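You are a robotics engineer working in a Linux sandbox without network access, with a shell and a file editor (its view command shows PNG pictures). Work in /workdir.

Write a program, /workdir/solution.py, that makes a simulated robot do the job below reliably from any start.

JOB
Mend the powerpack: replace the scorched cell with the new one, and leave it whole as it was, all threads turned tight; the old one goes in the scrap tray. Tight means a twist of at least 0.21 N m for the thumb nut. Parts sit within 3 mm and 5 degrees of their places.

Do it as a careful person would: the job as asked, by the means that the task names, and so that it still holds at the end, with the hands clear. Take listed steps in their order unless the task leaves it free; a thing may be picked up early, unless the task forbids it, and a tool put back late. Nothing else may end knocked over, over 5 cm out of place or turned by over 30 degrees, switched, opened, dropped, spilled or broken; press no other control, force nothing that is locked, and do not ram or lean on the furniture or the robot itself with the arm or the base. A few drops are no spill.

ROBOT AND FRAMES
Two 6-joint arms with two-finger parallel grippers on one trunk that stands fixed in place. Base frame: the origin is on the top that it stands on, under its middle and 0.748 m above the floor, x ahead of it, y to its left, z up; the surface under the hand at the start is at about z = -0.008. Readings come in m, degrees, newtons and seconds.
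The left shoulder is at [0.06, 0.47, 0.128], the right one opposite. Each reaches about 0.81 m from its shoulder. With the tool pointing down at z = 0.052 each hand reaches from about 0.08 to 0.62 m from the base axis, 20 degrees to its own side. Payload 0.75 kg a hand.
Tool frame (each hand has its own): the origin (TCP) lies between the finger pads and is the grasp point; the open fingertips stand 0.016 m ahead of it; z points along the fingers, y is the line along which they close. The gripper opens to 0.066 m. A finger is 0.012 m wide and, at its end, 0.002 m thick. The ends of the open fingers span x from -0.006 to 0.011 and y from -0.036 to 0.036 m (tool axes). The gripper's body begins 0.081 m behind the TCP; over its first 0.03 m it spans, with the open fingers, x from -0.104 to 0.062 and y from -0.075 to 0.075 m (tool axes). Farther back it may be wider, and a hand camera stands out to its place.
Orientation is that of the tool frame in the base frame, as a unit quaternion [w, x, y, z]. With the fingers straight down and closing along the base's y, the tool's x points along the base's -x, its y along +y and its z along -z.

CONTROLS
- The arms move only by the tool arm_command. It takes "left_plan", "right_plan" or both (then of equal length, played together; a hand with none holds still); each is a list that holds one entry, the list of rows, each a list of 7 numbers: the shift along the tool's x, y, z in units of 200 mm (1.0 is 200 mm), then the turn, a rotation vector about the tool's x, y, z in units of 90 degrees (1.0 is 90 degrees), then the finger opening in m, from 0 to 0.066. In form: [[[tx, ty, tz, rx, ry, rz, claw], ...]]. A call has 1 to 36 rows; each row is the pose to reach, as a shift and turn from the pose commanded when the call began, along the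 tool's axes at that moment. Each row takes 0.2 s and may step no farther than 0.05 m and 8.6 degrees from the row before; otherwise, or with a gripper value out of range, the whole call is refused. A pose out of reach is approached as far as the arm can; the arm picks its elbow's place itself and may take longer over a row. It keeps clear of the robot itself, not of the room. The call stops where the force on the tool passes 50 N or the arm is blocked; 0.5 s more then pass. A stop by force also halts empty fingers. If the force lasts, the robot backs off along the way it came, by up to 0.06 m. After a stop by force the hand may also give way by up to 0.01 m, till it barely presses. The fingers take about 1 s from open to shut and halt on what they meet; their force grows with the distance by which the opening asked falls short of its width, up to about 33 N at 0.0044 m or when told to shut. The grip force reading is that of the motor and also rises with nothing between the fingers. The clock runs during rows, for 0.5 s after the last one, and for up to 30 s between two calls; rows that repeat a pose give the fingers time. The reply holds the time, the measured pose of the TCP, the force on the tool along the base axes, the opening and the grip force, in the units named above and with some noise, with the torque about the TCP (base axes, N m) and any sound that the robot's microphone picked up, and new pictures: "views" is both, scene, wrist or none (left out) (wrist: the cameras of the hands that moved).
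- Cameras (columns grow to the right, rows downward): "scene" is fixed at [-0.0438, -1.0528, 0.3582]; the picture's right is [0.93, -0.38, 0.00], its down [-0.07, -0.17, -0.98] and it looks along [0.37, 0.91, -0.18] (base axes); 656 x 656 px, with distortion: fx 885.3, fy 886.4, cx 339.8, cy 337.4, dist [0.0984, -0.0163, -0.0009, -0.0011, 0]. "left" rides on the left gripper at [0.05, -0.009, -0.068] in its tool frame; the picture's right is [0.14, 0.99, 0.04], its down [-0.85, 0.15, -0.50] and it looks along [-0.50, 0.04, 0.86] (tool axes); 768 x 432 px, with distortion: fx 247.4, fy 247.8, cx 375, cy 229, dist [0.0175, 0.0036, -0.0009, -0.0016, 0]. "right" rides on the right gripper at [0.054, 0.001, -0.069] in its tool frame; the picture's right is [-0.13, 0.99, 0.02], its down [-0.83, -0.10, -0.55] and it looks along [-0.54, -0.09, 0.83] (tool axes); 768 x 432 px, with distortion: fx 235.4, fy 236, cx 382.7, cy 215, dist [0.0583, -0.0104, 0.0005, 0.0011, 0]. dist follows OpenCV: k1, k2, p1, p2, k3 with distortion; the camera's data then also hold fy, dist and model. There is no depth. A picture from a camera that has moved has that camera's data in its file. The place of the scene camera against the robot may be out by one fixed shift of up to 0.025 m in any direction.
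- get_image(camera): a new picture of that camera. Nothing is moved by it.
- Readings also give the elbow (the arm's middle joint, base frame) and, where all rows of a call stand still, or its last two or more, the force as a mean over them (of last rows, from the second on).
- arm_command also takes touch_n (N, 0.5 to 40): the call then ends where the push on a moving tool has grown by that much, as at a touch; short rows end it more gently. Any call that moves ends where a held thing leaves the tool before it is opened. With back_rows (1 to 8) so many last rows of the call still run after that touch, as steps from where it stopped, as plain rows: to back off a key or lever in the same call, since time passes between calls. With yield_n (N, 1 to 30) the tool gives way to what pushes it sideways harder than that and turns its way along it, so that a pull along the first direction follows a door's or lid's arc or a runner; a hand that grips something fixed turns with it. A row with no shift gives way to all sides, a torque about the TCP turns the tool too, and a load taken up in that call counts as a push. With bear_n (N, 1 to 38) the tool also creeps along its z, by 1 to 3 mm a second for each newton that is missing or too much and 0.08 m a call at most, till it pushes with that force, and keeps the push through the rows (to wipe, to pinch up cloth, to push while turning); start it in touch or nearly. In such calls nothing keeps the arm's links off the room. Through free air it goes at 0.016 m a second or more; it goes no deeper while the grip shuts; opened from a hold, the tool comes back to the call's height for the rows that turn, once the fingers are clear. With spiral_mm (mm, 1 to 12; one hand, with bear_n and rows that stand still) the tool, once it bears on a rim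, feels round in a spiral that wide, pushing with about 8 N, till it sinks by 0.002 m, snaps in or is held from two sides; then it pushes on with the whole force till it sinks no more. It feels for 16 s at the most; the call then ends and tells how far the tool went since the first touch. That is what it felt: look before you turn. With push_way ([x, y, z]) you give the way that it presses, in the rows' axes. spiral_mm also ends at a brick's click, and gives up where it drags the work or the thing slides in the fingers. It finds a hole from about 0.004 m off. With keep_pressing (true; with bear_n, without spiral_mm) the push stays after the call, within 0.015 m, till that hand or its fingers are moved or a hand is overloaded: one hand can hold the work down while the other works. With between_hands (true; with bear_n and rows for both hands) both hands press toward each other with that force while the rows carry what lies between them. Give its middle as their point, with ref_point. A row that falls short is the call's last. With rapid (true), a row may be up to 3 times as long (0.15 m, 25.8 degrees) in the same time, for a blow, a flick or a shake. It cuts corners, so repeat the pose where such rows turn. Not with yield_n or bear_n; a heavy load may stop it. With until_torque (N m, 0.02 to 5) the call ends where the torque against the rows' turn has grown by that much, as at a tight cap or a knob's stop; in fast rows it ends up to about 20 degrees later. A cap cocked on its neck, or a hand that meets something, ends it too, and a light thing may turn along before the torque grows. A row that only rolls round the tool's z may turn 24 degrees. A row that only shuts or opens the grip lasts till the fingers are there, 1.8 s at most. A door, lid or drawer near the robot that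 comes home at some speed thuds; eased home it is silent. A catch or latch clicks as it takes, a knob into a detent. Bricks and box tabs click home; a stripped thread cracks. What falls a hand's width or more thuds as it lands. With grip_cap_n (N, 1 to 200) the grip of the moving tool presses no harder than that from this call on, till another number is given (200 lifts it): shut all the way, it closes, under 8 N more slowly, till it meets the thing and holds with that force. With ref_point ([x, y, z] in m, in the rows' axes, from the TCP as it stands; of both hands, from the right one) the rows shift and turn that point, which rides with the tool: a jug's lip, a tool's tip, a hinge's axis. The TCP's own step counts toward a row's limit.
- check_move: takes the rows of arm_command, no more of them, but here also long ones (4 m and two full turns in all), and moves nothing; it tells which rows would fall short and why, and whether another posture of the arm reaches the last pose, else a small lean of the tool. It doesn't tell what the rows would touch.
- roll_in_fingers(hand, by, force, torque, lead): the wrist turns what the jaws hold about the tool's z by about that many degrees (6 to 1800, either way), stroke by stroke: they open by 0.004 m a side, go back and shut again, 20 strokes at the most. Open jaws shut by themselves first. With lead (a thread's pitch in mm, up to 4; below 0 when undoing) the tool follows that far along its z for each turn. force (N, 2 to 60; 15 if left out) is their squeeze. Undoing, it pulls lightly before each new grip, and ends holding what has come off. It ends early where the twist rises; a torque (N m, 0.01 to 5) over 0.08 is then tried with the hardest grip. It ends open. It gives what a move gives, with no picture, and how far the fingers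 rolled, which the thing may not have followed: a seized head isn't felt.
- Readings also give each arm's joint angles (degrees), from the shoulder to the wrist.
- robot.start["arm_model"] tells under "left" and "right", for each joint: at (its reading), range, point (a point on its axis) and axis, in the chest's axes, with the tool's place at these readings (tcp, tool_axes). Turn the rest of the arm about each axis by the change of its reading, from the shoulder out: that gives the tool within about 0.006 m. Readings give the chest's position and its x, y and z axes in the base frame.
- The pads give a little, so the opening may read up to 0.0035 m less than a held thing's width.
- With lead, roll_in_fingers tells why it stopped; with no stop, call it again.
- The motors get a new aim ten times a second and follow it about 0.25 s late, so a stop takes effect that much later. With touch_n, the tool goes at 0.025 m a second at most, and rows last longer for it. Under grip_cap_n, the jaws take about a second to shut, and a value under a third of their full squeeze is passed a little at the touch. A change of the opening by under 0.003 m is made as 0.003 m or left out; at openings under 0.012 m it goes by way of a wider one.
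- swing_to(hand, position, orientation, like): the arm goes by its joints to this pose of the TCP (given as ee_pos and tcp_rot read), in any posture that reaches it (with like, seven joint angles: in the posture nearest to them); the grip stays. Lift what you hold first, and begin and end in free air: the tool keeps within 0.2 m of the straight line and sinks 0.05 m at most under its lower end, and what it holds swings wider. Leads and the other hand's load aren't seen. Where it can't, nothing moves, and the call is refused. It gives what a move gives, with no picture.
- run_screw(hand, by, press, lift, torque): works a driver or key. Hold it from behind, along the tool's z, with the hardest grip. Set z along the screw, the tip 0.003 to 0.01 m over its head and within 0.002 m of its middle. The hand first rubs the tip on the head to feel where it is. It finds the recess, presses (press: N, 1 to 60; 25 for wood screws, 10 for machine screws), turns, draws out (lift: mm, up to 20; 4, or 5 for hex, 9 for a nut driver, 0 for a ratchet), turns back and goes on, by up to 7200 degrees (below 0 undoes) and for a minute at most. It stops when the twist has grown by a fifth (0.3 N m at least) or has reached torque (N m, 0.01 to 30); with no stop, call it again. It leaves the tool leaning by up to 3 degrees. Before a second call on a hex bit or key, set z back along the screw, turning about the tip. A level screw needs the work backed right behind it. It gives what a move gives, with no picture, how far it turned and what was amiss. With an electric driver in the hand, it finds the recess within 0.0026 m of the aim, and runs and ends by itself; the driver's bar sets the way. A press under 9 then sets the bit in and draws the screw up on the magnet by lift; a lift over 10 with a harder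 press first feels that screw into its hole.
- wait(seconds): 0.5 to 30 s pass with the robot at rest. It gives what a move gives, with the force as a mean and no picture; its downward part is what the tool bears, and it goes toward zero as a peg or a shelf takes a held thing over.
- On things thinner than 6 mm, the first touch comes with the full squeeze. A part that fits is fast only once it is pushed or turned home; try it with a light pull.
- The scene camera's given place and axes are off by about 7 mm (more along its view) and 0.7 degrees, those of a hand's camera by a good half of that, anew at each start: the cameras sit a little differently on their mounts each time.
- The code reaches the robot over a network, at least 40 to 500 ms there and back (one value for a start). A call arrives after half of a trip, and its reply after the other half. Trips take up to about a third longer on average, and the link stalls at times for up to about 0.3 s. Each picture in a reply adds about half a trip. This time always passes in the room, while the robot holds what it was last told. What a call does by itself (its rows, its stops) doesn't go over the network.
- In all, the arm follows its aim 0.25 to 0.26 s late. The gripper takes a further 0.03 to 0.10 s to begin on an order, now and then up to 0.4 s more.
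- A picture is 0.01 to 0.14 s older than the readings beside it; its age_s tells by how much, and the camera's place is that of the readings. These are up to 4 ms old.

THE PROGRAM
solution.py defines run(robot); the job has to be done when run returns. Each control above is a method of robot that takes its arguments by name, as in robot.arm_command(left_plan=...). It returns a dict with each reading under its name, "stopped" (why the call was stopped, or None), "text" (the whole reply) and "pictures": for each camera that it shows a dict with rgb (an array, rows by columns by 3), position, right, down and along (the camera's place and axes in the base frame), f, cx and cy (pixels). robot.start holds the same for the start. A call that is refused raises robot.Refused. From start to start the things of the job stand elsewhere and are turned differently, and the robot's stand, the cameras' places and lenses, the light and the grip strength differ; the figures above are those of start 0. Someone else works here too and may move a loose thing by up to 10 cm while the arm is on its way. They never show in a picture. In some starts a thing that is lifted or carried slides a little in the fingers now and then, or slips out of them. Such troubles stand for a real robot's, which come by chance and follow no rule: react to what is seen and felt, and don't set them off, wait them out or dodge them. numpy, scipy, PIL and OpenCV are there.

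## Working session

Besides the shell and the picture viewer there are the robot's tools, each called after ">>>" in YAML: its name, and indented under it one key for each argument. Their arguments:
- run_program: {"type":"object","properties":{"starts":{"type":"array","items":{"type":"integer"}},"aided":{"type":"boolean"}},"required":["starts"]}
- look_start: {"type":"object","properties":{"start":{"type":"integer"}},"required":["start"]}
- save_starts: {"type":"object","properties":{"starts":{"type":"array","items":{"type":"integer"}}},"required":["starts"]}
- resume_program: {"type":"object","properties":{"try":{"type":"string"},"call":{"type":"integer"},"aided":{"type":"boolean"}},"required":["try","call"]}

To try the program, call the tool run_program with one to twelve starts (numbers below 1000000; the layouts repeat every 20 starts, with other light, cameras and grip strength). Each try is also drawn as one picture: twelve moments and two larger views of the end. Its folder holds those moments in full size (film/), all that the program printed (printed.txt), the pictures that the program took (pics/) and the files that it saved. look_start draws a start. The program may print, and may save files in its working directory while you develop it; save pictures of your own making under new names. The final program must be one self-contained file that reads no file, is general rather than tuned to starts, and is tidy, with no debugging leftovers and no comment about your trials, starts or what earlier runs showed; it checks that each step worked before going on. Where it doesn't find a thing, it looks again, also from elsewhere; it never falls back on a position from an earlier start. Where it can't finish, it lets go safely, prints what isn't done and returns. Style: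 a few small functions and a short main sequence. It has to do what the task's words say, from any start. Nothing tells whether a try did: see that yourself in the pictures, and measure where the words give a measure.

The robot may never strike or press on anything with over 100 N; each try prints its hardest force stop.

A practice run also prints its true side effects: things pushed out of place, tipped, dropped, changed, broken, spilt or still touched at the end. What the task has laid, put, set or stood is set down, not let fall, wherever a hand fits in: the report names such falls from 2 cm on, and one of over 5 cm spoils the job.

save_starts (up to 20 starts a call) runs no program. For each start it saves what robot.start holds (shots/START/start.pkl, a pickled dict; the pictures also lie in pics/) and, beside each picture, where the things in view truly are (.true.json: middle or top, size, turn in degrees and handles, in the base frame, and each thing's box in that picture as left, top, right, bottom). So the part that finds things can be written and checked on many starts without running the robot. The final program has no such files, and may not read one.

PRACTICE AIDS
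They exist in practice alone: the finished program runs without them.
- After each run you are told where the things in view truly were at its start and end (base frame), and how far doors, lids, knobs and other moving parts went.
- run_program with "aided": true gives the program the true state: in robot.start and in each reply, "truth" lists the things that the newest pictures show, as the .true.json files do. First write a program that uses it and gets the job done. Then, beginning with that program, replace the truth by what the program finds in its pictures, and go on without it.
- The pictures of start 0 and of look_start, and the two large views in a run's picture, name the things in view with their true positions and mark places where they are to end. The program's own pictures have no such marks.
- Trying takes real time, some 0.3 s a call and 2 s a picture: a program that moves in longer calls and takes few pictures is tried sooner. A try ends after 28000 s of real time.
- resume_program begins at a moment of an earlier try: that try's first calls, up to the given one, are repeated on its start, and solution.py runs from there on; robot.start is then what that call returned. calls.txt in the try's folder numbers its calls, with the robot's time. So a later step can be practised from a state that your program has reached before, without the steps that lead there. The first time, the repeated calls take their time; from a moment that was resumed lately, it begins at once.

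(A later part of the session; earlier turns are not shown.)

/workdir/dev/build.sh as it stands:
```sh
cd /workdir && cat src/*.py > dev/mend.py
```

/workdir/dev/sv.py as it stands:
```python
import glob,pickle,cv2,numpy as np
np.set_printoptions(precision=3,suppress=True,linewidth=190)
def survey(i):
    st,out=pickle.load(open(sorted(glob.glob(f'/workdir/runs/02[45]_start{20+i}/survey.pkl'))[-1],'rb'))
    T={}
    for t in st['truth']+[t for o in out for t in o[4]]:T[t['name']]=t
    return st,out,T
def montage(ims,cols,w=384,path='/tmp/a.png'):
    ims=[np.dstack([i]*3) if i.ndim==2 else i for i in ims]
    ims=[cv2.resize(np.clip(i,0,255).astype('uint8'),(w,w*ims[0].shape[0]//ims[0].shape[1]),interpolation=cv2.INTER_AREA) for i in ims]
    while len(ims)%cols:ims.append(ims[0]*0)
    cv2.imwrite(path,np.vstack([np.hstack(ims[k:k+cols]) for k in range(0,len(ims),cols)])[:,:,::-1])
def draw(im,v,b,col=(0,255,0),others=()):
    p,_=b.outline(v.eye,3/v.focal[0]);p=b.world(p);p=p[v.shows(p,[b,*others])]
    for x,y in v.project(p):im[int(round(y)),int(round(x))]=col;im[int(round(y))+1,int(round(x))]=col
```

```bash
cd /workdir; cat src/40_arm.py src/45_calib.py
```

```text
# ---------------------------------------------------------------- arms

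JOINTS = [0, 1, 3, 4, 5, 6]
SHOULDER, ROLL = np.eye(6)[[1, 5]]
NEAR, REACH = 0.25, 0.585  # of the wrist from the shoulder; any nearer, and the elbow swings out behind the table
PRESS = 1.35 * DEG
STIFFNESS = 200.0  # of the shoulder and the elbow, in N m a radian
PAYLOAD = 7.0
SHAKE = np.array([0.7, 0.0, -1.2, 1.2, 1.5, 1.4]) * DEG


class Arm:
    """One arm: its kinematics, its calibration and its motions, in true poses."""

    def __init__(self, robot, side, lean):
        self.robot, self.side, self.lean, start = robot, side, lean, robot.start
        model, chest = start["arm_model"][side], np.array(start["chest position"])
        self.zero = np.radians(model["at"])[JOINTS]
        self.limits = np.radians(model["range"])[JOINTS]
        self.limits[4, 0] = 8 * DEG  # the wrist cannot pass through its stretched pose
        self.points = np.array(model["point"])[JOINTS] + chest
        self.axes = unit(np.array(model["axis"])[JOINTS])
        self.tool = pose(model["tcp"] + chest, Rotation.from_matrix(np.array(model["tool_axes"]).T).as_rotvec())
        self.points[5], self.axes[5] = self.tool[:3, 3], self.tool[:3, 2] * np.sign(self.axes[5] @ self.tool[:3, 2])
        self.shoulder = self.points[1]
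        self.inward = -np.sign(self.shoulder[1])
        self.errors, self.table_colour = np.zeros(15), None
        self.mount = inv(self.read_pose(start)) @ camera_pose(start["pictures"][side])
        self.claw, self.span, self.load, self.grip = OPEN, 0.0, None, None
        self.note(start)
        self.aim = self.q

    def forward(self, q):
        """The tool's pose as the motors read it, and its Jacobian."""
        T, axes, points = np.eye(4), [], []
        for axis, point, angle in zip(self.axes, self.points, q - self.zero):
            axes.append(T[:3, :3] @ axis)
            points.append(carry(T, point))
            hinge = pose(turn=axis * angle)
            hinge[:3, 3] = point - hinge[:3, :3] @ point
            T = T @ hinge
        T = T @ self.tool
        return T, np.c_[np.cross(axes, T[:3, 3] - points), axes].T

    def true(self, q):
        return pose(self.errors[6:9]) @ self.forward(q + self.errors[:6])[0]

    def camera(self, q):
        return self.true(q) @ pose(self.errors[9:12], self.errors[12:15]) @ self.mount

    def bearing(self, place):
        return np.arctan2(place[1] - self.shoulder[1], place[0] - self.shoulder[0])

    def out(self, turn, radius, z):
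        """The place at that radius from the shoulder, turned from ahead toward the other arm."""
        return np.r_[self.shoulder[:2] + radius * np.array([np.cos(turn), self.inward * np.sin(turn)]), z]

    def wrist(self, T):
        """The way from the shoulder to the wrist."""
        return carry(T, (0, 0, -0.2)) - self.shoulder

    def within(self, T, z, radius=REACH):
        """The pose at that height, with the wrist drawn in to the radius, or as the arm's length demands."""
        T = flat(z=z - T[2, 3]) @ T
        wrist = self.wrist(T)
        span = max(NEAR, min(norm(wrist[:2]), radius, np.sqrt(REACH ** 2 - wrist[2] ** 2)))
        return flat(*(unit(wrist[:2]) * span - wrist[:2])) @ T

    def joints(self, T, margin=2 * DEG):
        """The joint readings that put the hand truly at T, or None."""
        goal, bearing = pose(-self.errors[6:9]) @ T, self.bearing(T[:3, 3])
        roll = wrap(bearing - np.arctan2(-T[0, 1], T[1, 1]))
        q = np.array([self.inward * bearing, 0.3, 1.2, 0, 1.5, self.inward * roll])
        for _ in range(16):
            now, jacobian = self.forward(q)
            miss = gap_between(now, goal)
            if np.abs(miss).max() < 1e-5:
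                q -= self.errors[:6]
                return q if (np.abs(q - self.limits.mean(1)) < np.ptp(self.limits, axis=1) / 2 - margin).all() else None
            step = np.linalg.solve(jacobian.T @ jacobian + 1e-7 * np.eye(6), jacobian.T @ miss)
            q += step * min(1, 0.6 / np.abs(step).max())
        return None

    def solve(self, T):
        q = self.joints(T)
        if q is None:
            raise Trouble(f"the {self.side} hand cannot reach {T[:3, 3].round(3)}")
        return q

    def read_pose(self, reply):
        w, x, y, z = reply[self.side + "_tcp_rot"]
        return pose(reply[self.side + "_ee_pos"], Rotation.from_quat([x, y, z, w]).as_rotvec())

    def note(self, reply):
        """Take in the readings; the tool's place sharpens the coarse joint angles."""
        q = np.radians(reply[self.side + "_joint angles"])[JOINTS]
        now, jacobian = self.forward(q)
        trust = np.repeat([10.0, 1.2], 3)
        self.q = q + np.linalg.lstsq(np.r_[jacobian * trust[:, None], np.eye(6)],
                                     np.r_[gap_between(now, self.read_pose(reply)) * trust, np.zeros(6)], rcond=None)[0]
        self.reply, self.gap = reply, reply[self.side + "_finger_gap"]

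    @property
    def hand(self):
        return self.true(self.q)

    def play(self, aims, claws=None, **options):
        """Command the joint aims, one a row."""
        claws = np.clip(claws or [self.claw] * len(aims), 0, OPEN).tolist()
        self.claw = claws[-1]
        for first in range(0, len(aims), 36):
            batch, origin = aims[first:first + 36], inv(self.forward(self.aim)[0])
            steps = [twist(origin @ self.forward(q)[0]) / np.repeat([0.2, np.pi / 2], 3) for q in batch]
            plan = [[step.tolist() + [claw] for step, claw in zip(steps, claws[first:])]]
            self.note(self.robot.arm_command(**{self.side + "_plan": plan}, **options))
            self.aim = batch[-1]
            why = self.reply["stopped"] or "out of reach" * ("out of reach" in self.reply["text"])
            if why:
                self.anchor()
                raise Stopped(why)

    def anchor(self):
        """Command the present pose in absolute terms, since rows only give steps."""
        self.aim, T = self.q, self.forward(self.q)[0]
        x, y, z, w = Rotation.from_matrix(T[:3, :3]).as_quat().tolist()
        self.note(self.robot.swing_to(hand=self.side, position=T[:3, 3].tolist(), orientation=[w, x, y, z]))

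    def set_claw(self, opening):
        self.play([self.poised()] * 3, [self.claw, opening, opening])

    def holds(self):
        """Whether the fingers are shut on something as wide as the span that they went for."""
        return self.claw == 0 and abs(self.gap + MM - self.span) < min(3.5 * MM, self.span / 2)

    def lead(self, q, ways=0.0):
        """How far the aims lie off joints that move these ways, by their sag and their friction."""
        radius = norm(self.forward(q)[0][:2, 3] - self.shoulder[:2])
        return np.radians(np.array([0, 0.33 - 3.5 * radius, -0.5, 0.06, 0.1, 0])
                          + np.array([0.13, 0.3 + 1.65 * radius, 0.5, 0.15, 0.25, 0.1]) * ways)

    def poised(self):
        """The aim that leaves every joint in the middle of its friction."""
        return self.q + self.lead(self.q)

    def steady(self, bear=0.0):
        """The present aim, but for the shoulder: it bears down by a share of its friction."""
        return self.aim + SHOULDER * (self.q + self.lead(self.q, bear) - self.aim)

    def rests(self):
        """Whether something bears the hand up."""
        return self.aim[1] - self.steady(1)[1] > 0.75 * DEG

    def follow(self, path, pace=0.03):
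        """Go along joint waypoints, easing in and out; pace is about the metres a row."""
        path = np.vstack([np.linspace(a, b, 8) for a, b in zip([self.q, *path], path)])
        steps = np.array([self.forward(a)[1] @ (b - a) for a, b in zip(path, path[1:])])
        marks = np.r_[0, np.cumsum(np.maximum(norm(steps[:, :3], axis=1), 0.32 * norm(steps[:, 3:], axis=1)) + 1e-9)]
        speeds = []
        while sum(speeds) < marks[-1]:
            speeds.insert(len(speeds) // 2, min(pace, 0.003 * (len(speeds) + 1)))
        along = np.cumsum(speeds) / sum(speeds) * marks[-1]
        lead, last, aims = np.clip(self.aim - self.q, self.lead(self.q, -1), self.lead(self.q, 1)), self.q, []
        for q in np.array([np.interp(along, marks, column) for column in path.T]).T:
            lead = lead + (self.lead(q, np.sign(q - last)) - lead) * np.minimum(0.6, np.abs(q - last) / (0.4 * DEG))
            aims.append(q + lead)
            last = q
        self.play(aims + aims[-1:])

    def slide(self, T):
        """Go slowly and in a straight line."""
        count = int(norm(self.hand[:3, 3] - T[:3, 3]) / 0.02) + 1
        self.follow([self.solve(between(self.hand, T, k / count)) for k in range(1, count + 1)], 0.008)

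    def haul(self, T):
        """Drag a heavy thing to T, bearing part of its weight; the aim runs ahead by what the hand falls short."""
        ahead = np.zeros(6)
        for _ in range(4):
            shares = np.linspace(0, 1, int(stride(self.hand, T) / 0.007) + 3)
            path = [self.solve(between(self.hand, T, share)) for share in shares]
            ways = np.sign(path[-1] - path[0])
            self.play([q + self.lead(q, ways) + PAYLOAD * self.forward(q)[1][2] / STIFFNESS + ahead for q in path])
            if stride(self.hand, T) < 0.004:
                return
            miss = np.clip(gap_between(self.hand, T), *np.outer(ENDS[::-1], (0.012, 0.012, 0, 0, 0, 0.1)))
            ahead += np.linalg.solve(self.forward(self.q)[1], miss)

    def look(self):
        view = View(self.robot.get_image(camera=self.side)["pictures"][self.side])
        view.q, view.gap = self.q, self.gap
        if self.load:
            self.load.T = self.hand @ self.grip
        return self.place(view)

    def place(self, view):
        """Give the view its pose by the present calibration."""
        view.T, view.table = self.camera(view.q), self.table_colour
        view.blinds = [Body("fingers", self.true(view.q), pieces=fingers(view.gap)[0])]
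        return view

    def hover(self, goal, height):
        """The goal's joints with only the shoulder raised."""
        return self.solve(goal) - SHOULDER * height / norm(goal[:2, 3] - self.shoulder[:2])

    def landing(self, goal, point):
        """The joints at which the shoulder alone brings the hand's point to its goal's height."""
        q = self.q.copy()
        for _ in range(3):
            now = carry(self.true(q), point)
            q[1] += (now[2] - carry(goal, point)[2]) / norm(now[:2] - self.shoulder[:2])
        return q

    def settle(self, goal, point=(0, 0, 0), tolerance=0.5 * MM, tries=6):
        """Shake the sticky joints into place, so that lowering the shoulder alone leads to the goal."""
        target, lead, middle = self.solve(goal), self.lead(self.q), self.poised()
        for attempt in range(tries):
            q = self.landing(goal, point)
            now, jacobian = self.true(q), self.forward(q + self.errors[:6])[1]
            jacobian[:3] += np.cross(jacobian[3:].T, now[:3, :3] @ point).T
            miss = gap_between(now @ pose(point), goal @ pose(point))
            if norm(miss[3:5]) > 0.9 * DEG and attempt < tries - 3 or norm(miss[:2]) > 3 * MM:
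                wanted, moving = target, SHAKE != 0
            else:
                wanted = q + np.r_[0, 0, 0, np.linalg.solve(jacobian[[0, 1, 5], 3:], miss[[0, 1, 5]])]
                moving = np.abs(wanted - q) * (0, 0, 0, 0.2, 0.2, 0.1) > tolerance
            if not moving.any():
                return
            middle = np.where(moving, wanted + lead, middle)
            self.play([middle + moving * SHAKE * (-1) ** k * (1 - k / 9) for k in range(10)])
            lead += moving * 0.3 * (wanted - self.q)

    def dip(self, goal, point=(0, 0, 0), press=-0.5 * DEG):
        """Lower the shoulder alone to the goal's height, or till the hand rests; press is an angle beyond."""
        start = self.steady()
        end = self.steady(1) + self.landing(goal, point) - self.q + press * SHOULDER
        for _ in range(4):
            self.play([*np.linspace(start, end, int(abs(end[1] - start[1]) / (0.4 * DEG)) + 2), end])
            missing = self.landing(goal, point) - self.q
            if missing[1] < 0.1 * DEG or self.rests():
                return
            start, end = end, end + missing

    def wiggle(self):
        """Circle and twist the hand a little with the wrist."""
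        t = np.arange(36)
        shifts = np.array([5 * MM * np.cos(t), 5 * MM * np.sin(t), 2.5 * DEG * np.sin(0.62 * t)])
        turns = np.linalg.solve(self.forward(self.q)[1][[0, 1, 5], 3:], shifts * np.minimum(t, 35 - t).clip(0, 10) / 10)
        self.play(self.aim + np.pad(turns.T, ((0, 0), (3, 0))))


# ---------------------------------------------------------------- calibration

DOUBTS = np.r_[np.array([2, 1, 1.5, 3, 3, 3]) * DEG, np.array([3, 3, 3, 1.2, 0.5, 0.5]) * MM, [0.3 * DEG] * 3,
               0.1, 0.1, 0.01, 0.5, 0.05]


def place_camera(arm, views):
    """Place the camera on the hand by the outline of the fingers in its pictures."""
    views, outline, outcomes = [View(view.picture, arm.mount) for view in views], fingers(views[0].gap)[1], []
    for shift in MM * lattice(range(-6, 7, 4), range(-6, 7, 4), range(-14, 15, 7)):
        tips = Body("fingers", pose(arm.mount[:3, :3] @ shift), pieces=outline)
        outcomes.append((fit(views, tips, (), np.repeat([4 * MM, 0.11 * DEG], 3)), tips.T))
    arm.mount = inv(max(outcomes, key=lambda outcome: outcome[0])[1]) @ arm.mount


def table_colour(views):
    """The colour of the table top, which is bluish."""
    ground = lattice(np.arange(0.2, 0.44, 0.01), np.arange(-0.55, 0.55, 0.01), [0])
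    colours = np.vstack([view.read(view.rgb, ground)[view.shows(ground)] for view in views])
    blueness = (colours[:, 2] + 5) / (colours[:, 0] + 5)
    return np.median(colours[blueness > np.quantile(blueness, 0.25)], axis=0)


def adjust(arm, pack, sightings, measure):
    """Choose the arm's errors so that its sightings agree; with measure, the pack's place and size too."""
    first, middle = level(pack.T, 0), flat(z=0.1)
    doubts = DOUBTS[:20 if measure else 15]

    def misses(x):
        arm.errors, found = x[:15], [x / doubts]
        if measure:
            pack.T, pack.size = first @ flat(*x[15:19]), 1 + x[19]
        for q, seen in sightings:
            seen = flat(*seen[:3, 3] * (pack.size - 1)) @ seen @ middle
            noise = np.repeat([0.5 * MM, 0.25 * DEG], 3) * max(norm(seen[:3, 3]) / 0.25, 1) ** 2
            found.append(twist(inv(pack.T @ middle) @ arm.camera(q) @ seen) / noise)
        return np.concatenate(found)

    left = misses(least_squares(misses, 0 * doubts, x_scale=doubts, loss="soft_l1", f_scale=2).x)
    return norm(left[len(doubts):].reshape(-1, 6), axis=1)


def calibrate(arm, pack, views, measure, afresh=False):
    """Calibrate the arm on those views that show the pack, leaving out the ones that disagree."""
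    found = []
    for view in map(arm.place, views):
        ghost = copy(pack)
        if afresh:
            score = find([view], ghost, (), 0.35, UNCALIBRATED)
        else:
            score = match([view], ghost, around(pack.T), (), UNCALIBRATED)
        found += [(score, view, ghost.T)] * bool(score)
    if afresh and measure and found:
        pack.T = max(found, key=lambda outcome: outcome[0])[2]
    sightings = []
    for _, view, T in found:
        seen = inv(view.T) @ T @ flat(yaw=np.pi * (T[:3, 0] @ pack.T[:3, 0] < 0))
        sightings.append((view.q, flat(*seen[:3, 3] * (1 / pack.size - 1)) @ seen))
    while len(sightings) >= 2:
        misses = adjust(arm, pack, sightings, measure)
        if misses.max() < 6:
            return
        del sightings[misses.argmax()]
    raise Trouble(f"the {arm.side} camera does not see the pack")
```

```bash
cd /workdir; cat src/30_vision.py src/55_survey.py
```

```text
# ---------------------------------------------------------------- vision

STANDING = np.array([20 * MM, 20 * MM, 3 * MM, 0.5 * DEG, 0.5 * DEG, 20 * DEG])
UNCALIBRATED = np.repeat([20 * MM, 6 * DEG], 3)
TUMBLED = np.repeat([20 * MM, 20 * DEG], 3)

COLOURS = {  # hue and its spread in degrees, least saturation, range of brightness against the table
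    "hood": (18, 25, 0.35, 0.2, 9), "tray": (0, 30, 0.35, 0.3, 9),
    "bar": (355, 25, 0.3, 0.3, 9), "pad": (52, 25, 0.3, 0.3, 9), "board": (222, 30, 0.4, 0.3, 9),
    "cell": (155, 35, 0.25, 0.15, 1.2), "old cell": (20, 40, 0.12, 0, 0.8), "handle": (0, 180, 0, 0, 0.6),
    "base": (0, 180, 0, 0, 0.7), "nut": (0, 180, 0, 0.7, 9),
}


class View:
    """One picture with its camera's pose, the table's colour in it and the bodies that block its sight."""

    def __init__(self, picture, T=None):
        self.picture, self.T, self.table, self.blinds, self.masks = picture, T, None, [], {}
        self.rgb = cv2.GaussianBlur(picture["rgb"].astype(np.float32), (0, 0), 0.7)
        self.dist = np.array(picture.get("dist", np.zeros(5)), float)
        self.focal = np.array([picture["f"], picture.get("fy", picture["f"])])
        self.centre = np.array([picture["cx"], picture["cy"]])

    @property
    def eye(self):
        return self.T[:3, 3]

    def project(self, points):
        seen = (points - self.eye) @ self.T[:3, :3]
        depth = np.maximum(seen[..., 2], 1e-4)
        x, y = seen[..., 0] / depth, seen[..., 1] / depth
        k1, k2, p1, p2, _ = self.dist
        r = np.minimum(x * x + y * y, 3.5)
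        grow = 1 + k1 * r + k2 * r * r + 2 * np.clip(p1 * y + p2 * x, -0.1, 0.1)
        return np.stack([x * grow + p2 * r, y * grow + p1 * r], -1) * self.focal + self.centre

    def read(self, image, points):
        return sample(image, self.project(points))

    def shows(self, points, bodies=()):
        pixels = self.project(points)
        shown = ((pixels > 4) & (pixels < np.array(self.rgb.shape[1::-1]) - 5)).all(-1)
        for body in self.blinds + list(bodies):
            shown[shown] = ~body.hides(self.eye, points[shown])
        return shown

    def edges_near(self, body, others, reach):
        """The body's edge points in sight, their normals, and the places and strengths of edges along these."""
        points, ways = body.outline(self.eye, 3 / self.focal[0])
        shown = self.shows(body.world(points), [body, *others])
        points, ways = points[shown], ways[shown]
        pixels = self.project(body.world(points))
        tangent = unit(self.project(body.world(points + 1e-4 * ways)) - pixels)
        normal = tangent[:, ::-1] * (1, -1)
        steps = np.arange(-reach - 2, reach + 3.0)
        grid = pixels[:, None] + steps[:, None] * normal[:, None]
        profile = sum(sample(self.rgb, grid + k * tangent[:, None]) for k in (-1.5, 0, 1.5)) / 3
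        slope = norm(profile[:, 2:] - profile[:, :-2], axis=2)
        contrast = norm(np.log((profile[:, 3:-1] + 30) / (profile[:, 1:-3] + 30)), axis=2)
        a, b, c = slope[:, :-2], slope[:, 1:-1], slope[:, 2:]
        peak = (b > a) & (b >= c)
        offsets = steps[2:-2] + np.where(peak, (a - c) / np.minimum(a - 2 * b + c, -1e-6) / 2, 0)
        return points, normal, (pixels * normal).sum(1)[:, None] + offsets, peak * np.clip(5 * contrast - 0.2, 0, 1)

    def pulls(self, body, spread, points, normal, places, strengths):
        """A row for each edge point: how it moves with the body's pose, its miss and its weight."""
        nudged = body.world(points) + 1e-5 * np.r_[np.zeros((1, 3)), body.T[:3, :3].T][:, None]
        across = (self.project(nudged) * normal).sum(-1)
        slopes, misses = (across[1:] - across[0]).T / 1e-5, places - across[0][:, None]
        weights = strengths * np.exp(-(misses / spread) ** 2 / 2)
        best = np.arange(len(points)), weights.argmax(1)
        return np.c_[np.c_[slopes, np.cross(points * body.size, slopes), misses[best]] / (2 * spread), weights[best]]

    @cached_property
    def bare(self):
        """The mask of the bare table top."""
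        tint = np.log((cv2.GaussianBlur(self.rgb, (0, 0), 0.8) + 5) / (self.table + 5))
        alike = (tint.std(2) < 0.045) & (tint.mean(2) > -0.8)
        return cv2.morphologyEx(alike.astype(np.float32), cv2.MORPH_OPEN, np.ones((5, 5)))

    def coloured(self, kind):
        if kind not in self.masks:
            hue, spread, saturation, darkest, brightest = COLOURS[kind]
            hsv = cv2.cvtColor(self.rgb, cv2.COLOR_RGB2HSV)
            brightness = np.cbrt(((self.rgb + 5) / (self.table + 5)).prod(2))
            mask = ((np.abs(wrap(hsv[..., 0] - hue, 360)) <= spread) & (hsv[..., 1] >= saturation)
                    & (brightness > darkest) & (brightness < brightest))
            self.masks[kind] = np.pad((mask * (1 - self.bare))[1:-1, 1:-1], 1)
        return self.masks[kind]

    def colour_share(self, body, others=()):
        """How much of the body shows its colours; a body that is mostly hidden gets little."""
        shares = []
        for kind, points in body.patches():
            shown = self.shows(body.world(points), others)
            hits = self.read(self.coloured(kind), body.world(points))
            shares.append(hits[shown].sum() / max(shown.sum(), len(shown) / 2))
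        return np.mean(shares)

    def probes(self, body):
        """Groups of the body's points, each with the mask on which it should lie."""
        groups = [(self.coloured(kind), points) for kind, points in body.patches()]
        groups += [(1 - self.bare, body.filling()),
                   ((1 - groups[0][0] + 2 * self.bare) / 3, body.filling((5, 2, 2), 6 * MM))]
        return [(cv2.GaussianBlur(mask, (0, 0), 2) + 0.02, points) for mask, points in groups]


def fit(views, body, others, slack):
    """Draw the body's edges onto the pictures'; returns the share of them that found support."""
    first, prior = body.T, np.diag(slack ** -2.0)
    for reach in (9, 5, 3, 2):
        edges = [view.edges_near(body, others, reach) for view in views]
        for spread in reach * np.array([0.6, 0.5, 0.4, 0.35]):
            pulls = np.vstack([view.pulls(body, spread, *near) for view, near in zip(views, edges)])
            sums = pulls[:, :6].T @ (pulls[:, :7] * pulls[:, 7:])
            step = np.linalg.solve(sums[:, :6] + prior, sums[:, 6] - prior @ twist(inv(first) @ body.T))
            body.T = body.T @ pose(step[:3], step[3:])
    return pulls[:, 7].sum() / (len(pulls) + 4 * len(views)) * (len(pulls) >= 10)


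def wrong_way_up(views, cell):
    """Whether a sound cell's pose has its ends mixed up: its foot is green like its sleeve, its cap is not."""
    doubt = 0.0
    for view, end in product(views, ENDS):
        points = cell.world(np.insert(ring(3), 2, 32 + 32 * end, axis=1) * MM)
        facing = max(end * unit(view.eye - points[0]) @ cell.T[:3, 2] - 0.2, 0)
        doubt += end * facing * view.shows(points) @ (view.read(view.coloured("cell"), points) - 0.5)
    return doubt > 0


def match(views, body, guesses, others, slack, by_colour=False):
    """Fit from each guess and move the body to the best outcome. Returns its score, 0 if none will do."""
    outcomes = [(0.0, body.T)]
    for k, guess in enumerate(guesses):
        body.T = guess
        edges = fit(views, body, others, slack) + 0.02 * (k == 0)
        if edges > body.support and not (by_colour and body.kind == "cell" and wrong_way_up(views, body)):
            colours = max(view.colour_share(body, others) for view in views) if by_colour else 1
            outcomes.append((edges * colours ** 0.3 * (colours > 0.25), body.T))
    score, body.T = max(outcomes, key=lambda outcome: outcome[0])
    return score


def search(views, body, others, radius, slack):
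    """The likeliest poses near the body's last place: trial poses climb onto its colours."""
    centre, tumbled = body.filling().mean(0), slack is TUMBLED
    probes = {view: view.probes(body) for view in views}

    def score(trials):
        turns = Rotation.from_euler("xyz", trials[:, 3:]).inv().as_matrix() * body.size
        return sum(np.prod([sample(mask, view.project((points - centre) @ turns + trials[:, None, :3])).mean(1)
                            for mask, points in probes[view]], axis=0) for view in views)

    span = np.arange(-radius, radius, 0.01)
    heights = np.arange(0, 0.13, 0.018) if tumbled else np.linspace(-0.7, 0.7, 3) * slack[2]
    seeds = lattice(span, span, heights) + body.middle
    seeds = seeds[sum(view.shows(seeds) * view.read(probes[view][0][0], seeds) for view in views) > 0.4 * len(views)]
    trials = np.c_[CHANCE.choice(np.r_[seeds, [body.middle]], 1600), CHANCE.uniform(0, 7, (1600, 3)) * (tumbled, 0, 1)]
    trials = trials[np.argsort(-score(trials))[:400]]
    scores, strides = score(trials), (0.015, 0.015, 0.01 * tumbled, 0.5 * tumbled, 0.15 * tumbled, 0.4)
    for share in np.geomspace(1, 0.05, 40):
        tried = trials + CHANCE.normal(size=trials.shape) * strides * share
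        new = score(tried)
        trials[new > scores], scores = tried[new > scores], np.maximum(new, scores)
    found = []
    while len(found) < 3 and scores.max() > 0.02:
        best = trials[scores.argmax()]
        scores[norm(trials[:, :3] - best[:3], axis=1) < 0.025] = 0
        if all(other.distance(best[:3]) > MM for other in others):
            found.append(pose(best[:3], Rotation.from_euler("xyz", best[3:]).as_rotvec()) @ pose(-centre * body.size))
    return found


def find(views, body, others=(), radius=0.15, slack=STANDING, hints=()):
    """Seek the body at its last place and round it; returns the score."""
    last, places = body.T, search(views, body, others, radius, slack)
    if slack is TUMBLED:
        guesses = [guess for T in places for guess in body.tumbles(T)]
    else:
        guesses = [guess for T in places for guess in around(T)]
    score = match(views, body, [*around(last), *hints, *guesses], others, slack, True)
    body.T = body.T @ flat(yaw=np.pi * (body.T[:3, 0] @ last[:3, 0] < 0))
    return score


def sample(image, pixels):
    grid = np.resize(np.clip(pixels, -9, 9999).astype(np.float32), (pixels.size // 200 + 1, 100, 2))
    values = cv2.remap(image, grid, None, cv2.INTER_LINEAR, borderMode=cv2.BORDER_REPLICATE)
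    return np.resize(values, pixels.shape[:-1] + image.shape[2:])


def camera_pose(picture):
    axes = np.array([picture["right"], picture["down"], picture["along"]], float).T
    return pose(picture["position"], Rotation.from_matrix(axes).as_rotvec())


def around(T, spread=4 * MM):
    """The pose and four neighbours of it, as first guesses."""
    return [T] + [T @ flat(x * spread, y * spread) for x, y in product(ENDS, ENDS)]


# ---------------------------------------------------------------- finding things

SWEEP = np.array([(0.32, turn, 90, -12) for turn in (-5, 15, 35, 55, 75)]
                 + [(0.25, 90, 90, 0), (0.32, 75, 30, 15), (0.32, 75, -25, 20), (0.32, 50, 20, 20), (0.32, 30, 0, 0)])
CLOSE_UPS = np.radians([(0, 0), (60, 10), (110, -10), (150, 0), (30, -15), (0, 20), (-40, 15), (-80, -5), (-140, 0)])


def sweep(arm):
    """Pictures from high above the table; each time from slightly different places."""
    views = []
    for radius, turn, facing, lean in SWEEP * (CHANCE.uniform(0.97, 1.08), DEG, DEG, DEG):
        arm.follow([arm.solve(down(arm.out(turn, radius, 0.32), arm.inward * (turn + facing), lean))])
        views.append(arm.look())
    arm.follow([arm.solve(down(arm.out(0, 0.25, 0.3)))])
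    place_camera(arm, views[::2])
    arm.table_colour = table_colour(views)
    return views


def discover(bench, body, views):
    """Put the body where most of the views agree that it stands."""
    found = []
    for view in views:
        body.T = flat(0.3, -0.05, bench.table)
        found.append((find([view], body, bench.things, 0.4), body.T))
    votes = [sum(score for score, other in found if apart(T, other) < 0.02) + own for own, T in found]
    if max(votes) < 1:
        raise Trouble(f"the {body.kind} is not to be seen")
    body.T = level(found[np.argmax(votes)][1], bench.table)
    bench.things.append(body)


def survey(bench):
    """Calibrate both arms on the pack, find the tray and the new cell, and map the rest."""
    left, right, pack = bench.left, bench.right, bench.pack
    for arm in bench.arms:
        arm.anchor()
        arm.follow([arm.solve(T) for T in (arm.within(arm.hand, 0.32, 0.3), down(arm.out(0, 0.25, 0.3)))])
    rights, lefts = sweep(right), sweep(left)
    pack.T, bench.things = flat(0.3, 0.05), [pack]

    def calibrate_both(*rounds):
        for (arm, views), afresh in product([(left, lefts), (right, rights)], rounds):
            calibrate(arm, pack, views, arm is left, afresh)
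        return [*map(left.place, lefts), *map(right.place, rights)]

    bench.carve(calibrate_both(True, False))
    top = pack.world((0, 0, 0.1))
    lefts += [bench.view(left, top, left.bearing(top) + turn, 0.13, lean) for turn, lean in CLOSE_UPS]
    views = calibrate_both(False)
    pack.T = pack.T @ flat(yaw=np.pi * (np.cos(yaw_of(pack.T) - left.bearing(top)) < 0))
    for part in pack.parts + [bench.new]:
        part.size = pack.size
    for body in (bench.tray, bench.new):
        discover(bench, body, views)
    bench.carve(views)
    bench.origin = pack.T


def seek(bench, body):
    """Look for a thing from three sides, at its last place and round about; a part may have tumbled."""
    slack = STANDING if body in (bench.pack, bench.tray) else TUMBLED
    hints = [bench.pack.seat(body) @ flat(z=z) for z in (0, 7 * MM)] if body.home else []
    near, shift = True, 0
    for _ in range(6):
        point = np.r_[body.middle[:2] + shift, bench.table + 0.02]
        arm = bench.nearest(point)
        views = [bench.view(arm, point, arm.bearing(point) + turn, 0.13 if near else 0.22) for turn in (-1.7, 0, 1.7)]
        found = find(views, body, bench.others(body), 0.15 if near else 0.35, slack, hints) > 0
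        if found and near and norm((body.middle - point)[:2]) < 0.06:
            return lay_to_rest(bench, body)
        near, shift = found, CHANCE.uniform(-0.12, 0.12, 2) * (not found)
    raise Trouble(f"the {body.kind} is not to be seen")


def lay_to_rest(bench, body):
    """Tidy the pose of a thing that has been found: level or on its side, on the table or in its seat."""
    body.astray = False
    if tilt_of(body.T) < 5 * DEG:
        body.T = upright(body)
    elif body.pinch.symmetry > 1 and tilt_of(body.T) < 165 * DEG:
        body.T = body.T @ flat(yaw=np.arctan2(body.T[2, 1], body.T[2, 0]))
    gap = body.foot(body.T) - bench.table
    body.T = flat(z=-gap * (gap < 4 * MM)) @ body.T
    if body.home and bench.pack.seats(body):
        bench.attach(body)
        raise Trouble(f"the {body.kind} lies in its seat")


def locate(bench, arm, body):
    """Look at a thing from close by; if it is not at its place, seek it."""
    for _ in range(4):
        if body.astray:
            seek(bench, body)
        if not bench.stands(body):
            return
        body.T = last = level(body.T, bench.table)
        top = body.world(body.filling().max(0) * (0, 0, 0.8))
        yaw = arm.bearing(top) if body is bench.tray else yaw_of(bench.access(arm, hold_on(body, arm.lean), body, last)[1])
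        body.astray = not find([bench.view(arm, top, yaw)], body, bench.others(body))
        body.T = upright(body)
        if not body.astray and apart(body.T, last) < 0.015:
            return
    raise Trouble(f"the {body.kind} is not to be seen")


def upright(body):
    """The body's pose without the tilt that a fit leaves, its top kept in place."""
    top = flat(z=body.filling().max(0)[2] * body.size)
    return level(body.T @ top) @ inv(top)


def find_scorched(bench):
    """The one cell of the pack whose sleeve is not green."""
    pack, arm = bench.pack, bench.left
    locate(bench, arm, pack)
    middle = pack.world((0, 0, 0.06))
    for side in ENDS:
        view = bench.view(arm, middle, yaw_of(pack.T) + side * np.pi / 2)
        shares = [view.colour_share(Body("cell", pack.seat(cell), pack.size)) for cell in pack.cells]
        least, next_least = sorted(shares)[:2]
        if least < 0.5 * next_least:
            return pack.cells[np.argmin(shares)]
    raise Trouble("no scorched cell is to be seen")
```

```bash
cd /workdir/dev; ls; cat go.sh; cat tracing.py; cat dry.py; cat drymap.py
```

```text
__pycache__
a1.py
a2.py
a3.py
a4.py
a5.py
a6.py
a7.py
a8.py
aims.py
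arm0.py
big.py
build.sh
c.py
calls.py
common.py
dry.py
dry.sh
drymap.py
ed.py
exp15.py
exp18.py
exp20.py
exp38.py
fit2.py
g1.py
go.sh
l.py
lg.sh
log.sh
mend.py
mkstates.py
ortho.py
ov.py
peek.py
rec.py
resurvey.py
rm.py
shapefit.py
show.py
states
sv.py
t1.py
t10.py
t11.py
t12.py
t13.py
t2.py
t3.py
t4.py
t5.py
t6.py
t7.py
t8.py
t9.py
t_cam.py
t_cam2.py
t_ends.py
t_tumble.py
tracing.py
vis0.py
# go.sh [RUN STEP] [stop] : write the dev solution; env SKIP=list of steps to skip
sh /workdir/dev/build.sh; cd /workdir; S=/workdir/snap/$(date +%d%H%M%S); mkdir -p $S; cp dev/mend.py dev/tracing.py $S
A=""; if [ -n "$2" ]; then D=$(basename $(ls -d runs/$1* | head -1)); A=",resume=('$D',$2)"; [ -n "$3" ] && A="$A,stop=$3"; grep "STEP $2 " runs/$D/log.txt; fi
printf "import sys; sys.path[:0]=['$S','/workdir/dev']\nimport tracing\ndef run(robot): tracing.run(robot$A,skip=[$SKIP])\n" > solution.py
"""dev only: tracing wrapper round mend"""
import mend,pickle,numpy as np,cv2,os,time,functools,sys
from rec import Rec
from sv import draw
np.set_printoptions(precision=1,suppress=True,linewidth=250)
U=np.repeat([1e-3,np.pi/180],3);R=None;depth=[0]
def fmt(x):
    if isinstance(x,np.ndarray):return str(mend.twist(x)/U if x[2,2]>0 else np.r_[x[:3,3]*1e3,np.degrees(np.arctan2(-x[0,1],x[1,1]))]) if x.shape==(4,4) else str(x) if x.ndim==1 else '..'
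    if isinstance(x,mend.Body):return x.kind
    if isinstance(x,mend.Arm):return x.side
    if isinstance(x,(float,np.floating)):return f'{x:.3f}'
    return str(x) if isinstance(x,(int,str,bool,np.bool_)) else ''
class Abort(Exception):pass
NT=[0,3]
def log(*a):R.log(' '*depth[0],*a)
def hook(owner,name,after=None,before=True):
    f=getattr(owner,name,None)
    if f is None:return
    @functools.wraps(f)
    def g(*a,**k):
        if before:log('>',name,*map(fmt,a),f't{R.t:.0f}')
        depth[0]+=1
        try:r=f(*a,**k)
        except mend.Trouble as e:
            if not hasattr(e,'told'):
                log('TROUBLE in',name,e);e.told=1
            raise
        finally:depth[0]-=1
        if after:
            s=after(r,*a,**k)
            if s:log(name,s)
        return r
    setattr(owner,name,g)
NAMES={'pack':'base','old cell':'scorch','tray':'tray','nut':'nut'}
def truth(b):
    ts=[t for t in R.truth_now if NAMES.get(b.kind,b.kind) in t['name']]
    if not ts:return ''
    t=min(ts,key=lambda t:np.linalg.norm(t['centre'][:2]-b.middle[:2]))
    return f"err{(np.r_[b.middle[:2],b.foot(b.T)]-np.r_[t['centre'][:2],t['foot_top_z'][0]])*1e3} tilt{t['tilt']}"
def install(robot):
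    global R
    R=Rec(robot);os.makedirs('ov',exist_ok=True);quiet=[0]
    look=mend.Arm.look
    def look2(a):
        v=look(a);v.n=R.npic;v.truth=R.truth_now
        pickle.dump(dict(table=v.table,T=v.T,q=v.q,gap=v.gap,hand=a.hand,side=a.side,truth=v.truth,pic={k:x for k,x in v.picture.items() if k!='rgb'},png=cv2.imencode('.png',v.picture['rgb'])[1]),open(f'ov/{v.n}.pkl','wb'));return v
    mend.Arm.look=look2
    match=mend.match
    def match2(vs,b,guesses,others,*a,**k):
        T0=b.T;s=match(vs,b,guesses,others,*a,**k)
        for v in vs:
            if not hasattr(v,'im'):v.im=v.picture['rgb'].copy()
            if s or not quiet[0]:
                draw(v.im,v,b,(0,255,0) if s else (255,0,255),others);cv2.imwrite(f'ov/{v.n}.jpg',v.im[:,:,::-1],[1,92])
            if not quiet[0]:
                with open(f'ov/{v.n}.pkl','ab') as f:pickle.dump((b,T0,guesses,others,a,k,s),f)
        if not quiet[0]:
            log('match',b.kind,f'{s:.2f} c{v.colour_share(b,others):.2f}','d',mend.twist(np.linalg.inv(T0)@b.T)/U,truth(b),f'mytilt{mend.tilt_of(b.T)/U[3]:.0f}'*(len(vs)>1))
        return s
    mend.match=match2
    for n in('calibrate','discover'):
        def mk(f):
            def g(*a,**k):
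                quiet[0]=1
                try:return f(*a,**k)
                finally:quiet[0]=0
            return g
        setattr(mend,n,mk(getattr(mend,n)))
    hook(mend,'adjust',lambda r,a,p,s,m:f'{a.side} {r}',False)
    hook(mend,'calibrate',lambda r,a,p,*k:f'{a.errors[:6]/U[3]} {a.errors[6:12]*1e3} {a.errors[12:]/U[3]} s{p.size:.3f} {fmt(p.T)} {truth(p)} '+str([round(t["size"][0]/.22,3) for t in R.truth_now if 'base' in t['name']]),False)
    hook(mend,'discover',lambda r,B,b,v:f'{b.kind} {fmt(b.T)}',False)
    hook(mend,'place_camera',lambda r,a,v:f'{a.mount[:3,3]*1e3} given {(np.linalg.inv(a.read_pose(R.start))@mend.camera_pose(R.start["pictures"][a.side]))[:3,3]*1e3}',False)
    err=lambda r,a,G,p=(0,0,0),*x,**k:f'{mend.gap_between(G@mend.pose(p),a.hand@mend.pose(p))/U} lag{(a.aim-a.q)[1]/U[3]:.2f}'
    hook(mend.Arm,'dip',err,False);hook(mend.Arm,'slide',err,False);hook(mend.Arm,'haul',err,False)
    def st(r,a,G,p=(0,0,0),*x,**k):return str(mend.gap_between(G@mend.pose(p),a.true(a.landing(G,p))@mend.pose(p))/U)
    hook(mend.Arm,'settle',st,False)
    hook(mend.Arm,'wiggle',lambda r,a:fmt(a.hand),False)
    hook(mend.Arm,'set_claw',lambda r,a,o:not o and f'gap {a.gap}',False)
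    hook(mend.Bench,'spot',lambda r,*a:fmt(r),False)
    def cl(r,a,*x):
        G=a.grip@mend.flat(z=a.load.pinch.height*a.load.size/1e3);return f'x{G[0,3]*1e3:.1f} z{G[2,3]*1e3:.1f} pitch{G[0,2]/U[3]:.1f}'
    hook(mend,'check_load',cl,False)
    hook(mend,'find_scorched',lambda r,*a:str(r.home),False)
    hook(mend,'stroke',lambda r,a,n,t,*x,**k:f'{t/U[3]:.0f} tq {r} free {n.free/U[3]:.0f} {fmt(a.hand)} gap {a.gap} lag{(a.aim-a.q)[[1,5]]/U[3]}',False)
    hook(mend,'twist_home',lambda r,a,*x,**k:f'{r} {a.reply["left_wrist_torque"]} {fmt(a.hand)} gap {a.gap} lag{(a.aim-a.q)/U[3]}',False)
    for n in('seek','lay_aside','locate','grasp','lay','enter','lift','set_down'):hook(mend,n)
    return R
def run(robot,resume=None,stop=99,skip=()):
    R=install(robot);att=mend.attempt;k=[-1];first=0
    if resume:
        first=resume[1];R.n,R.npic,bench=pickle.load(open(f'/workdir/runs/{resume[0]}/state{first}.pkl','rb'))
        for a in bench.arms:a.robot=R
        for b in bench.things+bench.pack.parts:b.stack(b.parts) if b.kind=='pack' else b.shape(mend.SHAPES[b.kind])
        B=mend.Bench;init=B.__init__;B.__init__=lambda s,r:s.__dict__.update(bench.__dict__)
    def attempt(bench,step,*a):
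        k[0]+=1;NT[0]=0
        if k[0]<first or k[0] in skip:return True
        for x in bench.arms:x.robot=None
        if bench.clutter is not None:bench.clutter=bench.clutter.astype('float32')
        pickle.dump((R.n,R.npic,bench),open(f'state{k[0]}.pkl','wb'))
        for x in bench.arms:x.robot=R
        if k[0]>=stop:return True
        log('=== STEP',k[0],step.__name__,*map(fmt,a),f't{R.t:.0f} cpu{time.process_time():.0f}');return att(bench,step,*a)
    mend.attempt=attempt
    def say(*a):
        print(*a);log('SAID',*a);NT[0]+=1
        if NT[0]>NT[1]-2*(k[0]==0):raise Abort
    mend.print=say
    try:mend.run(R)
    except Abort:print('dev abort')
    log('END',f't{R.t:.0f} cpu{time.process_time():.0f}')
"""kinematic dry run: dry.py layouts seeds [drop rate] [move rate]"""
from rm import *
import time,traceback
M=mend
class W:pass
class Refused(Exception):pass
class Rob:Refused=Refused
def play(a,aims,claws=None,**k):
    if claws:a.claw=min(claws[-1],OPEN)
    last=a.forward(a.aim)[0]
    for q in aims:
        T=a.forward(q)[0];g=twist(inv(last)@T);last=T
        if norm(g[:3])>0.05 or norm(g[3:])>8.6*DEG:W.notes.append(f'ROW {W.step} {g/np.repeat([MM,DEG],3)}')
        a.q=np.clip(a.q,q-a.lead(a.q,1),q-a.lead(a.q,-1));a.aim=q;W.rows+=1
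        P=carry(a.hand,HAND[HAND[:,2]<-0.01])
        skip=[t for t in W.B.things if t.astray]+[a.load,W.target]
        r=min(W.B.room(P,*skip),P[:,2].min()-W.B.table+.01)
        if r<W.least[0]:W.least=(r,W.step,a.side,(a.hand[:3,3]*1e3).round())
        if a.load and W.swinging and W.rng.random()<W.drop/25:drop(a);raise Stopped('dropped')
def free(b,T,m=0):
    P=carry(T,b.filling((12,4,4),0)*b.size);return W.B.room(P,b)>m and -0.1<T[0,3]<.68 and abs(T[1,3])<.58
def drop(a):
    b=a.load;T0=a.hand@a.grip;W.held=False;r=W.rng
    for k in range(200):
        roll={'nut':r.choice([0,0,90,180]),'cell':90,'old cell':90,'hood':0,'handle':r.choice([0,0,90,-90])}.get(b.kind,r.choice([0,0,0,0,90,-90]))*DEG
        yaw=yaw_of(T0)+r.normal()*(.4 if b.pinch.symmetry==1 else 9)
        T=flat(*(T0[:2,3]+r.normal(size=2)*(.02+k*.001)),0,yaw)@pose(turn=(roll,0,0));T=flat(z=W.B.table-b.foot(T))@T
        if free(b,T):break
    W.true[b]=T;W.drops.append((b.kind,round(roll/DEG),(T[:2,3]*1e3).round()))
def exact(a,q):a.q=q;a.aim=a.poised()
def settle(a,goal,*x,**k):exact(a,a.hover(goal,a.hand[2,3]-goal[2,3]))
Arm.play=play;Arm.settle=settle;Arm.dip=lambda a,goal,*x,**k:exact(a,a.solve(goal));Arm.rests=lambda a:True
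Arm.holds=lambda a:a.claw==0 and W.held;Arm.wiggle=lambda a:0
def haul(a,T):g=inv(a.hand)@W.B.pack.T;a.slide(T);exact(a,a.solve(T));W.true[W.B.pack]=a.hand@g
Arm.haul=haul
def look(a):
    if a.load:a.load.T=a.hand@a.grip
    W.looks+=1;return a.camera(a.q)
Arm.look=look
def set_claw(a,o):a.claw=min(o,OPEN);W.held=o==0;a.gap=a.claw or a.span
Arm.set_claw=set_claw
def seen(views,p):
    n=0
    for C in views:
        x,y,z=carry(inv(C),p);n+=z>0 and abs(x/z)<1.4 and abs(y/z)<.8
    return n>=min(2,len(views))
def find_(views,b,others=(),radius=.15,slack=STANDING,hints=()):
    if len(views)==1 and b is not W.B.pack and W.rng.random()<W.move:
        for _ in range(50):
            T=flat(*unit(W.rng.normal(size=2))*W.rng.uniform(.05,.1))@W.true[b]
            if free(b,T,.005):W.true[b]=T;W.drops.append((b.kind,'moved',(T[:2,3]*1e3).round()));break
    T=W.true[b]
    if slack is not TUMBLED and tilt_of(T)>.1 or not seen(views,carry(T,b.filling().mean(0))):return 0
    b.T=T@flat(yaw=np.pi*(T[:3,0]@b.T[:3,0]<0));return 1
M.find=find_;M.match=lambda *a,**k:1
M.unscrew=lambda a,n,s:exact(a,a.solve(at_seat(W.B,n,-1)@hold_on(n))) or setattr(n,'T',at_seat(W.B,n,-1))
M.stroke=lambda *a:0;M.tighten=lambda a,n:M.let_go(a)
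def enter(a,pack,entry,bores):a.follow([a.hover(entry@inv(a.grip),.012)])
M.enter=enter
def scorched(B):
    M.locate(B,B.left,B.pack);B.view(B.left,B.pack.world((0,0,.06)),yaw_of(B.pack.T)+np.pi/2);return B.pack.cells[W.rng.integers(6)]
M.find_scorched=scorched
lg=M.let_go
def let_go(a):
    b=a.load
    if b and W.held:
        T=a.hand@a.grip;W.true[b]=level(T,W.B.table) if tilt_of(T)<60*DEG else T
    lg(a)
M.let_go=let_go
sw=Bench.swing
def swing(B,a,g):
    W.swinging=1
    try:sw(B,a,g)
    finally:W.swinging=0
Bench.swing=swing
gr=M.grasp
def grasp(B,a,part,*x):W.target=part;gr(B,a,part,*x)
M.grasp=grasp
class Abort(Exception):pass
def say(s):
    if 'dropped' not in s and 'has moved' not in s:
        W.notes.append(s)
        if len(W.notes)>2:raise Abort
M.print=say
att=M.attempt
def attempt(B,step,*p):
    W.step=title(step,*p);return step is M.survey or att(B,step,*p)
M.attempt=attempt
def go(i,seed,drop=0,move=0):
    M.Bench=Bench;B=pickle.load(open(f'states/{i}.pkl','rb'));W.B=B;W.rng=np.random.default_rng(seed*100+i);W.drop,W.move=drop,move
    for b in B.things+B.pack.parts+B.fixtures:fresh(b)
    for a in B.arms:a.robot=Rob;a.span=0
    W.true={b:b.T for b in B.things};W.notes=[];W.drops=[];W.least=(1,);W.rows=W.looks=W.swinging=0;W.target=None;W.held=False
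    M.Bench=lambda r:B;t=time.time()
    try:M.run(None)
    except Abort:pass
    except Exception:traceback.print_exc()
    print(i,seed,'FAIL' if W.notes else 'ok',f'{time.time()-t:.0f}s rows {W.rows} looks {W.looks} least {W.least[0]*1e3:.0f}',*W.least[1:],W.notes[:1],len(W.drops),W.drops[-1:] if W.notes else '',flush=True)
    return B
if __name__=='__main__':
    A=sys.argv
    for seed in eval(A[2]):
        for i in eval(A[1]):
            if os.path.exists(f'states/{i}.pkl'):go(i,seed,*map(float,A[3:]))
from dry import *
import dry
ims=[];so=M.fit_new_cell
def fit_new_cell(B):
    im=cmap(B).copy();cv2.putText(im,str(i),(10,60),0,2,(255,255,255),3);ims.append(im);raise Abort
M.fit_new_cell=fit_new_cell
for i in eval(sys.argv[1]):go(i,0)
montage(ims,4 if len(ims)>6 else min(3,len(ims)),380)
```

```bash
cd /workdir/dev; cat rm.py; sh build.sh; time python drymap.py "[5,6,7,8,13,17]"
```

```text
"""offline re-match harness"""
import sys,os
from sv import *
import mend
from mend import *
np.set_printoptions(precision=1)
NAMES={'pack':'base','old cell':'scorch'}
def load(run,n):
    d=glob.glob(f'/workdir/runs/{run}*')[0];f=open(f'{d}/ov/{n}.pkl','rb');D=pickle.load(f);ms=[]
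    while 1:
        try:ms.append(pickle.load(f))
        except EOFError:break
    D['run']=run;return D,ms
def mkview(D,tab=1):
    v=View(dict(D['pic'],rgb=cv2.imdecode(D['png'],1)),D['T']);v.q,v.gap,v.truth,v.hand=D['q'],D['gap'],D['truth'],D['hand']
    v.blinds=[Body('fingers',D['hand'],pieces=fingers(D['gap'])[0])]
    if tab:
        key=D['run'],D['side']
        if D.get('table') is None and key not in TAB:
            r={'030':'028','033':'032'}.get(D['run'],D['run']);TAB[key]=table_colour([mkview(d,0) for d,_ in[load(r,n) for n in range(1,19)] if d['side']==D['side']])
        v.table=TAB[key] if D.get('table') is None else D['table']
    return v
TAB={}
def fresh(b):
    if b.kind=='pack':b.stack(b.parts)
    else:b.shape(SHAPES[b.kind])
def matches(run,kinds):
    d=glob.glob(f'/workdir/runs/{run}*')[0]
    for n in sorted(int(os.path.basename(p)[:-4]) for p in glob.glob(d+'/ov/*.pkl')):
        D,ms=load(run,n)
        for m in ms:
            if m[0].kind in kinds:yield n,mkview(D),m
def tru(v,b):
    ts=[t for t in v.truth if NAMES.get(b.kind,b.kind) in t['name']]
    return min(ts,key=lambda t:norm(t['centre'][:2]-b.T[:2,3])) if ts else None
def err(v,b):
    t=tru(v,b)
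    return np.full(3,np.nan) if t is None else (carry(b.T,(0,0,HEIGHT[b.kind]*b.size/2e3))-t['centre'])*1e3
HEIGHT={'pack':129.5,'cell':65,'old cell':65,'nut':16.5,'bar':8,'pad':10,'board':13,'hood':99,'handle':34,'tray':29}
def state(run,k):
    S=pickle.load(open(glob.glob(f'/workdir/runs/{run}*')[0]+f'/state{k}.pkl','rb'));B=S[2]
    for b in B.things+B.pack.parts:fresh(b)
    for a in B.arms:a.limits[4,0]=8*DEG
    B.fixtures=[Body("mast",pose(B.right.errors[6:9]/2))]+[Body("arm's foot",flat(*(arm.shoulder+arm.errors[6:9])[:2])) for arm in B.arms]
    return S
def recarve(run):
    n,p,B=state(run,1);B.carve([mkview(load(run,k)[0]) for k in range(1,p+1)]);return B.clutter.astype('float32')
def cmap(B,extra=()):
    H=(B.clutter<0).sum(2)
    im=cv2.applyColorMap(np.clip(H*16,0,255).astype('uint8'),cv2.COLORMAP_JET)[:,:,::-1]
    im=cv2.resize(im,None,fx=6,fy=6,interpolation=cv2.INTER_NEAREST).copy()
    def px(p):return int((p[1]-AXES[1][0])/VOXEL*6+3),int((p[0]-AXES[0][0])/VOXEL*6+3)
    for t in B.things+list(extra):
        c=t.world(t.filling((2,2,1),0))[[0,1,3,2]];cv2.polylines(im,[np.array([px(x) for x in c])],True,(255,255,255) if t in B.things else (255,0,255),1)
    return im[::-1,::-1]
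5 0 ok 14s rows 950 looks 41 least -5 bring pack into reach left [392. 121. 236.] [] 0 
6 0 ok 13s rows 817 looks 39 least 6 scrap old cell left [202.  80.  63.] [] 0 
7 0 ok 13s rows 1035 looks 43 least -5 scrap old cell right [ 302. -476.  308.] [] 0 
8 0 ok 10s rows 871 looks 39 least 5 scrap old cell left [280.  61.  57.] [] 0 
13 0 ok 15s rows 951 looks 41 least 7 scrap old cell left [121.  85.  56.] [] 0 
17 0 ok 10s rows 862 looks 39 least 5 scrap old cell left [344.  94.  61.] [] 0 
real	1m16.103s
user	1m16.116s
sys	0m0.096s
```

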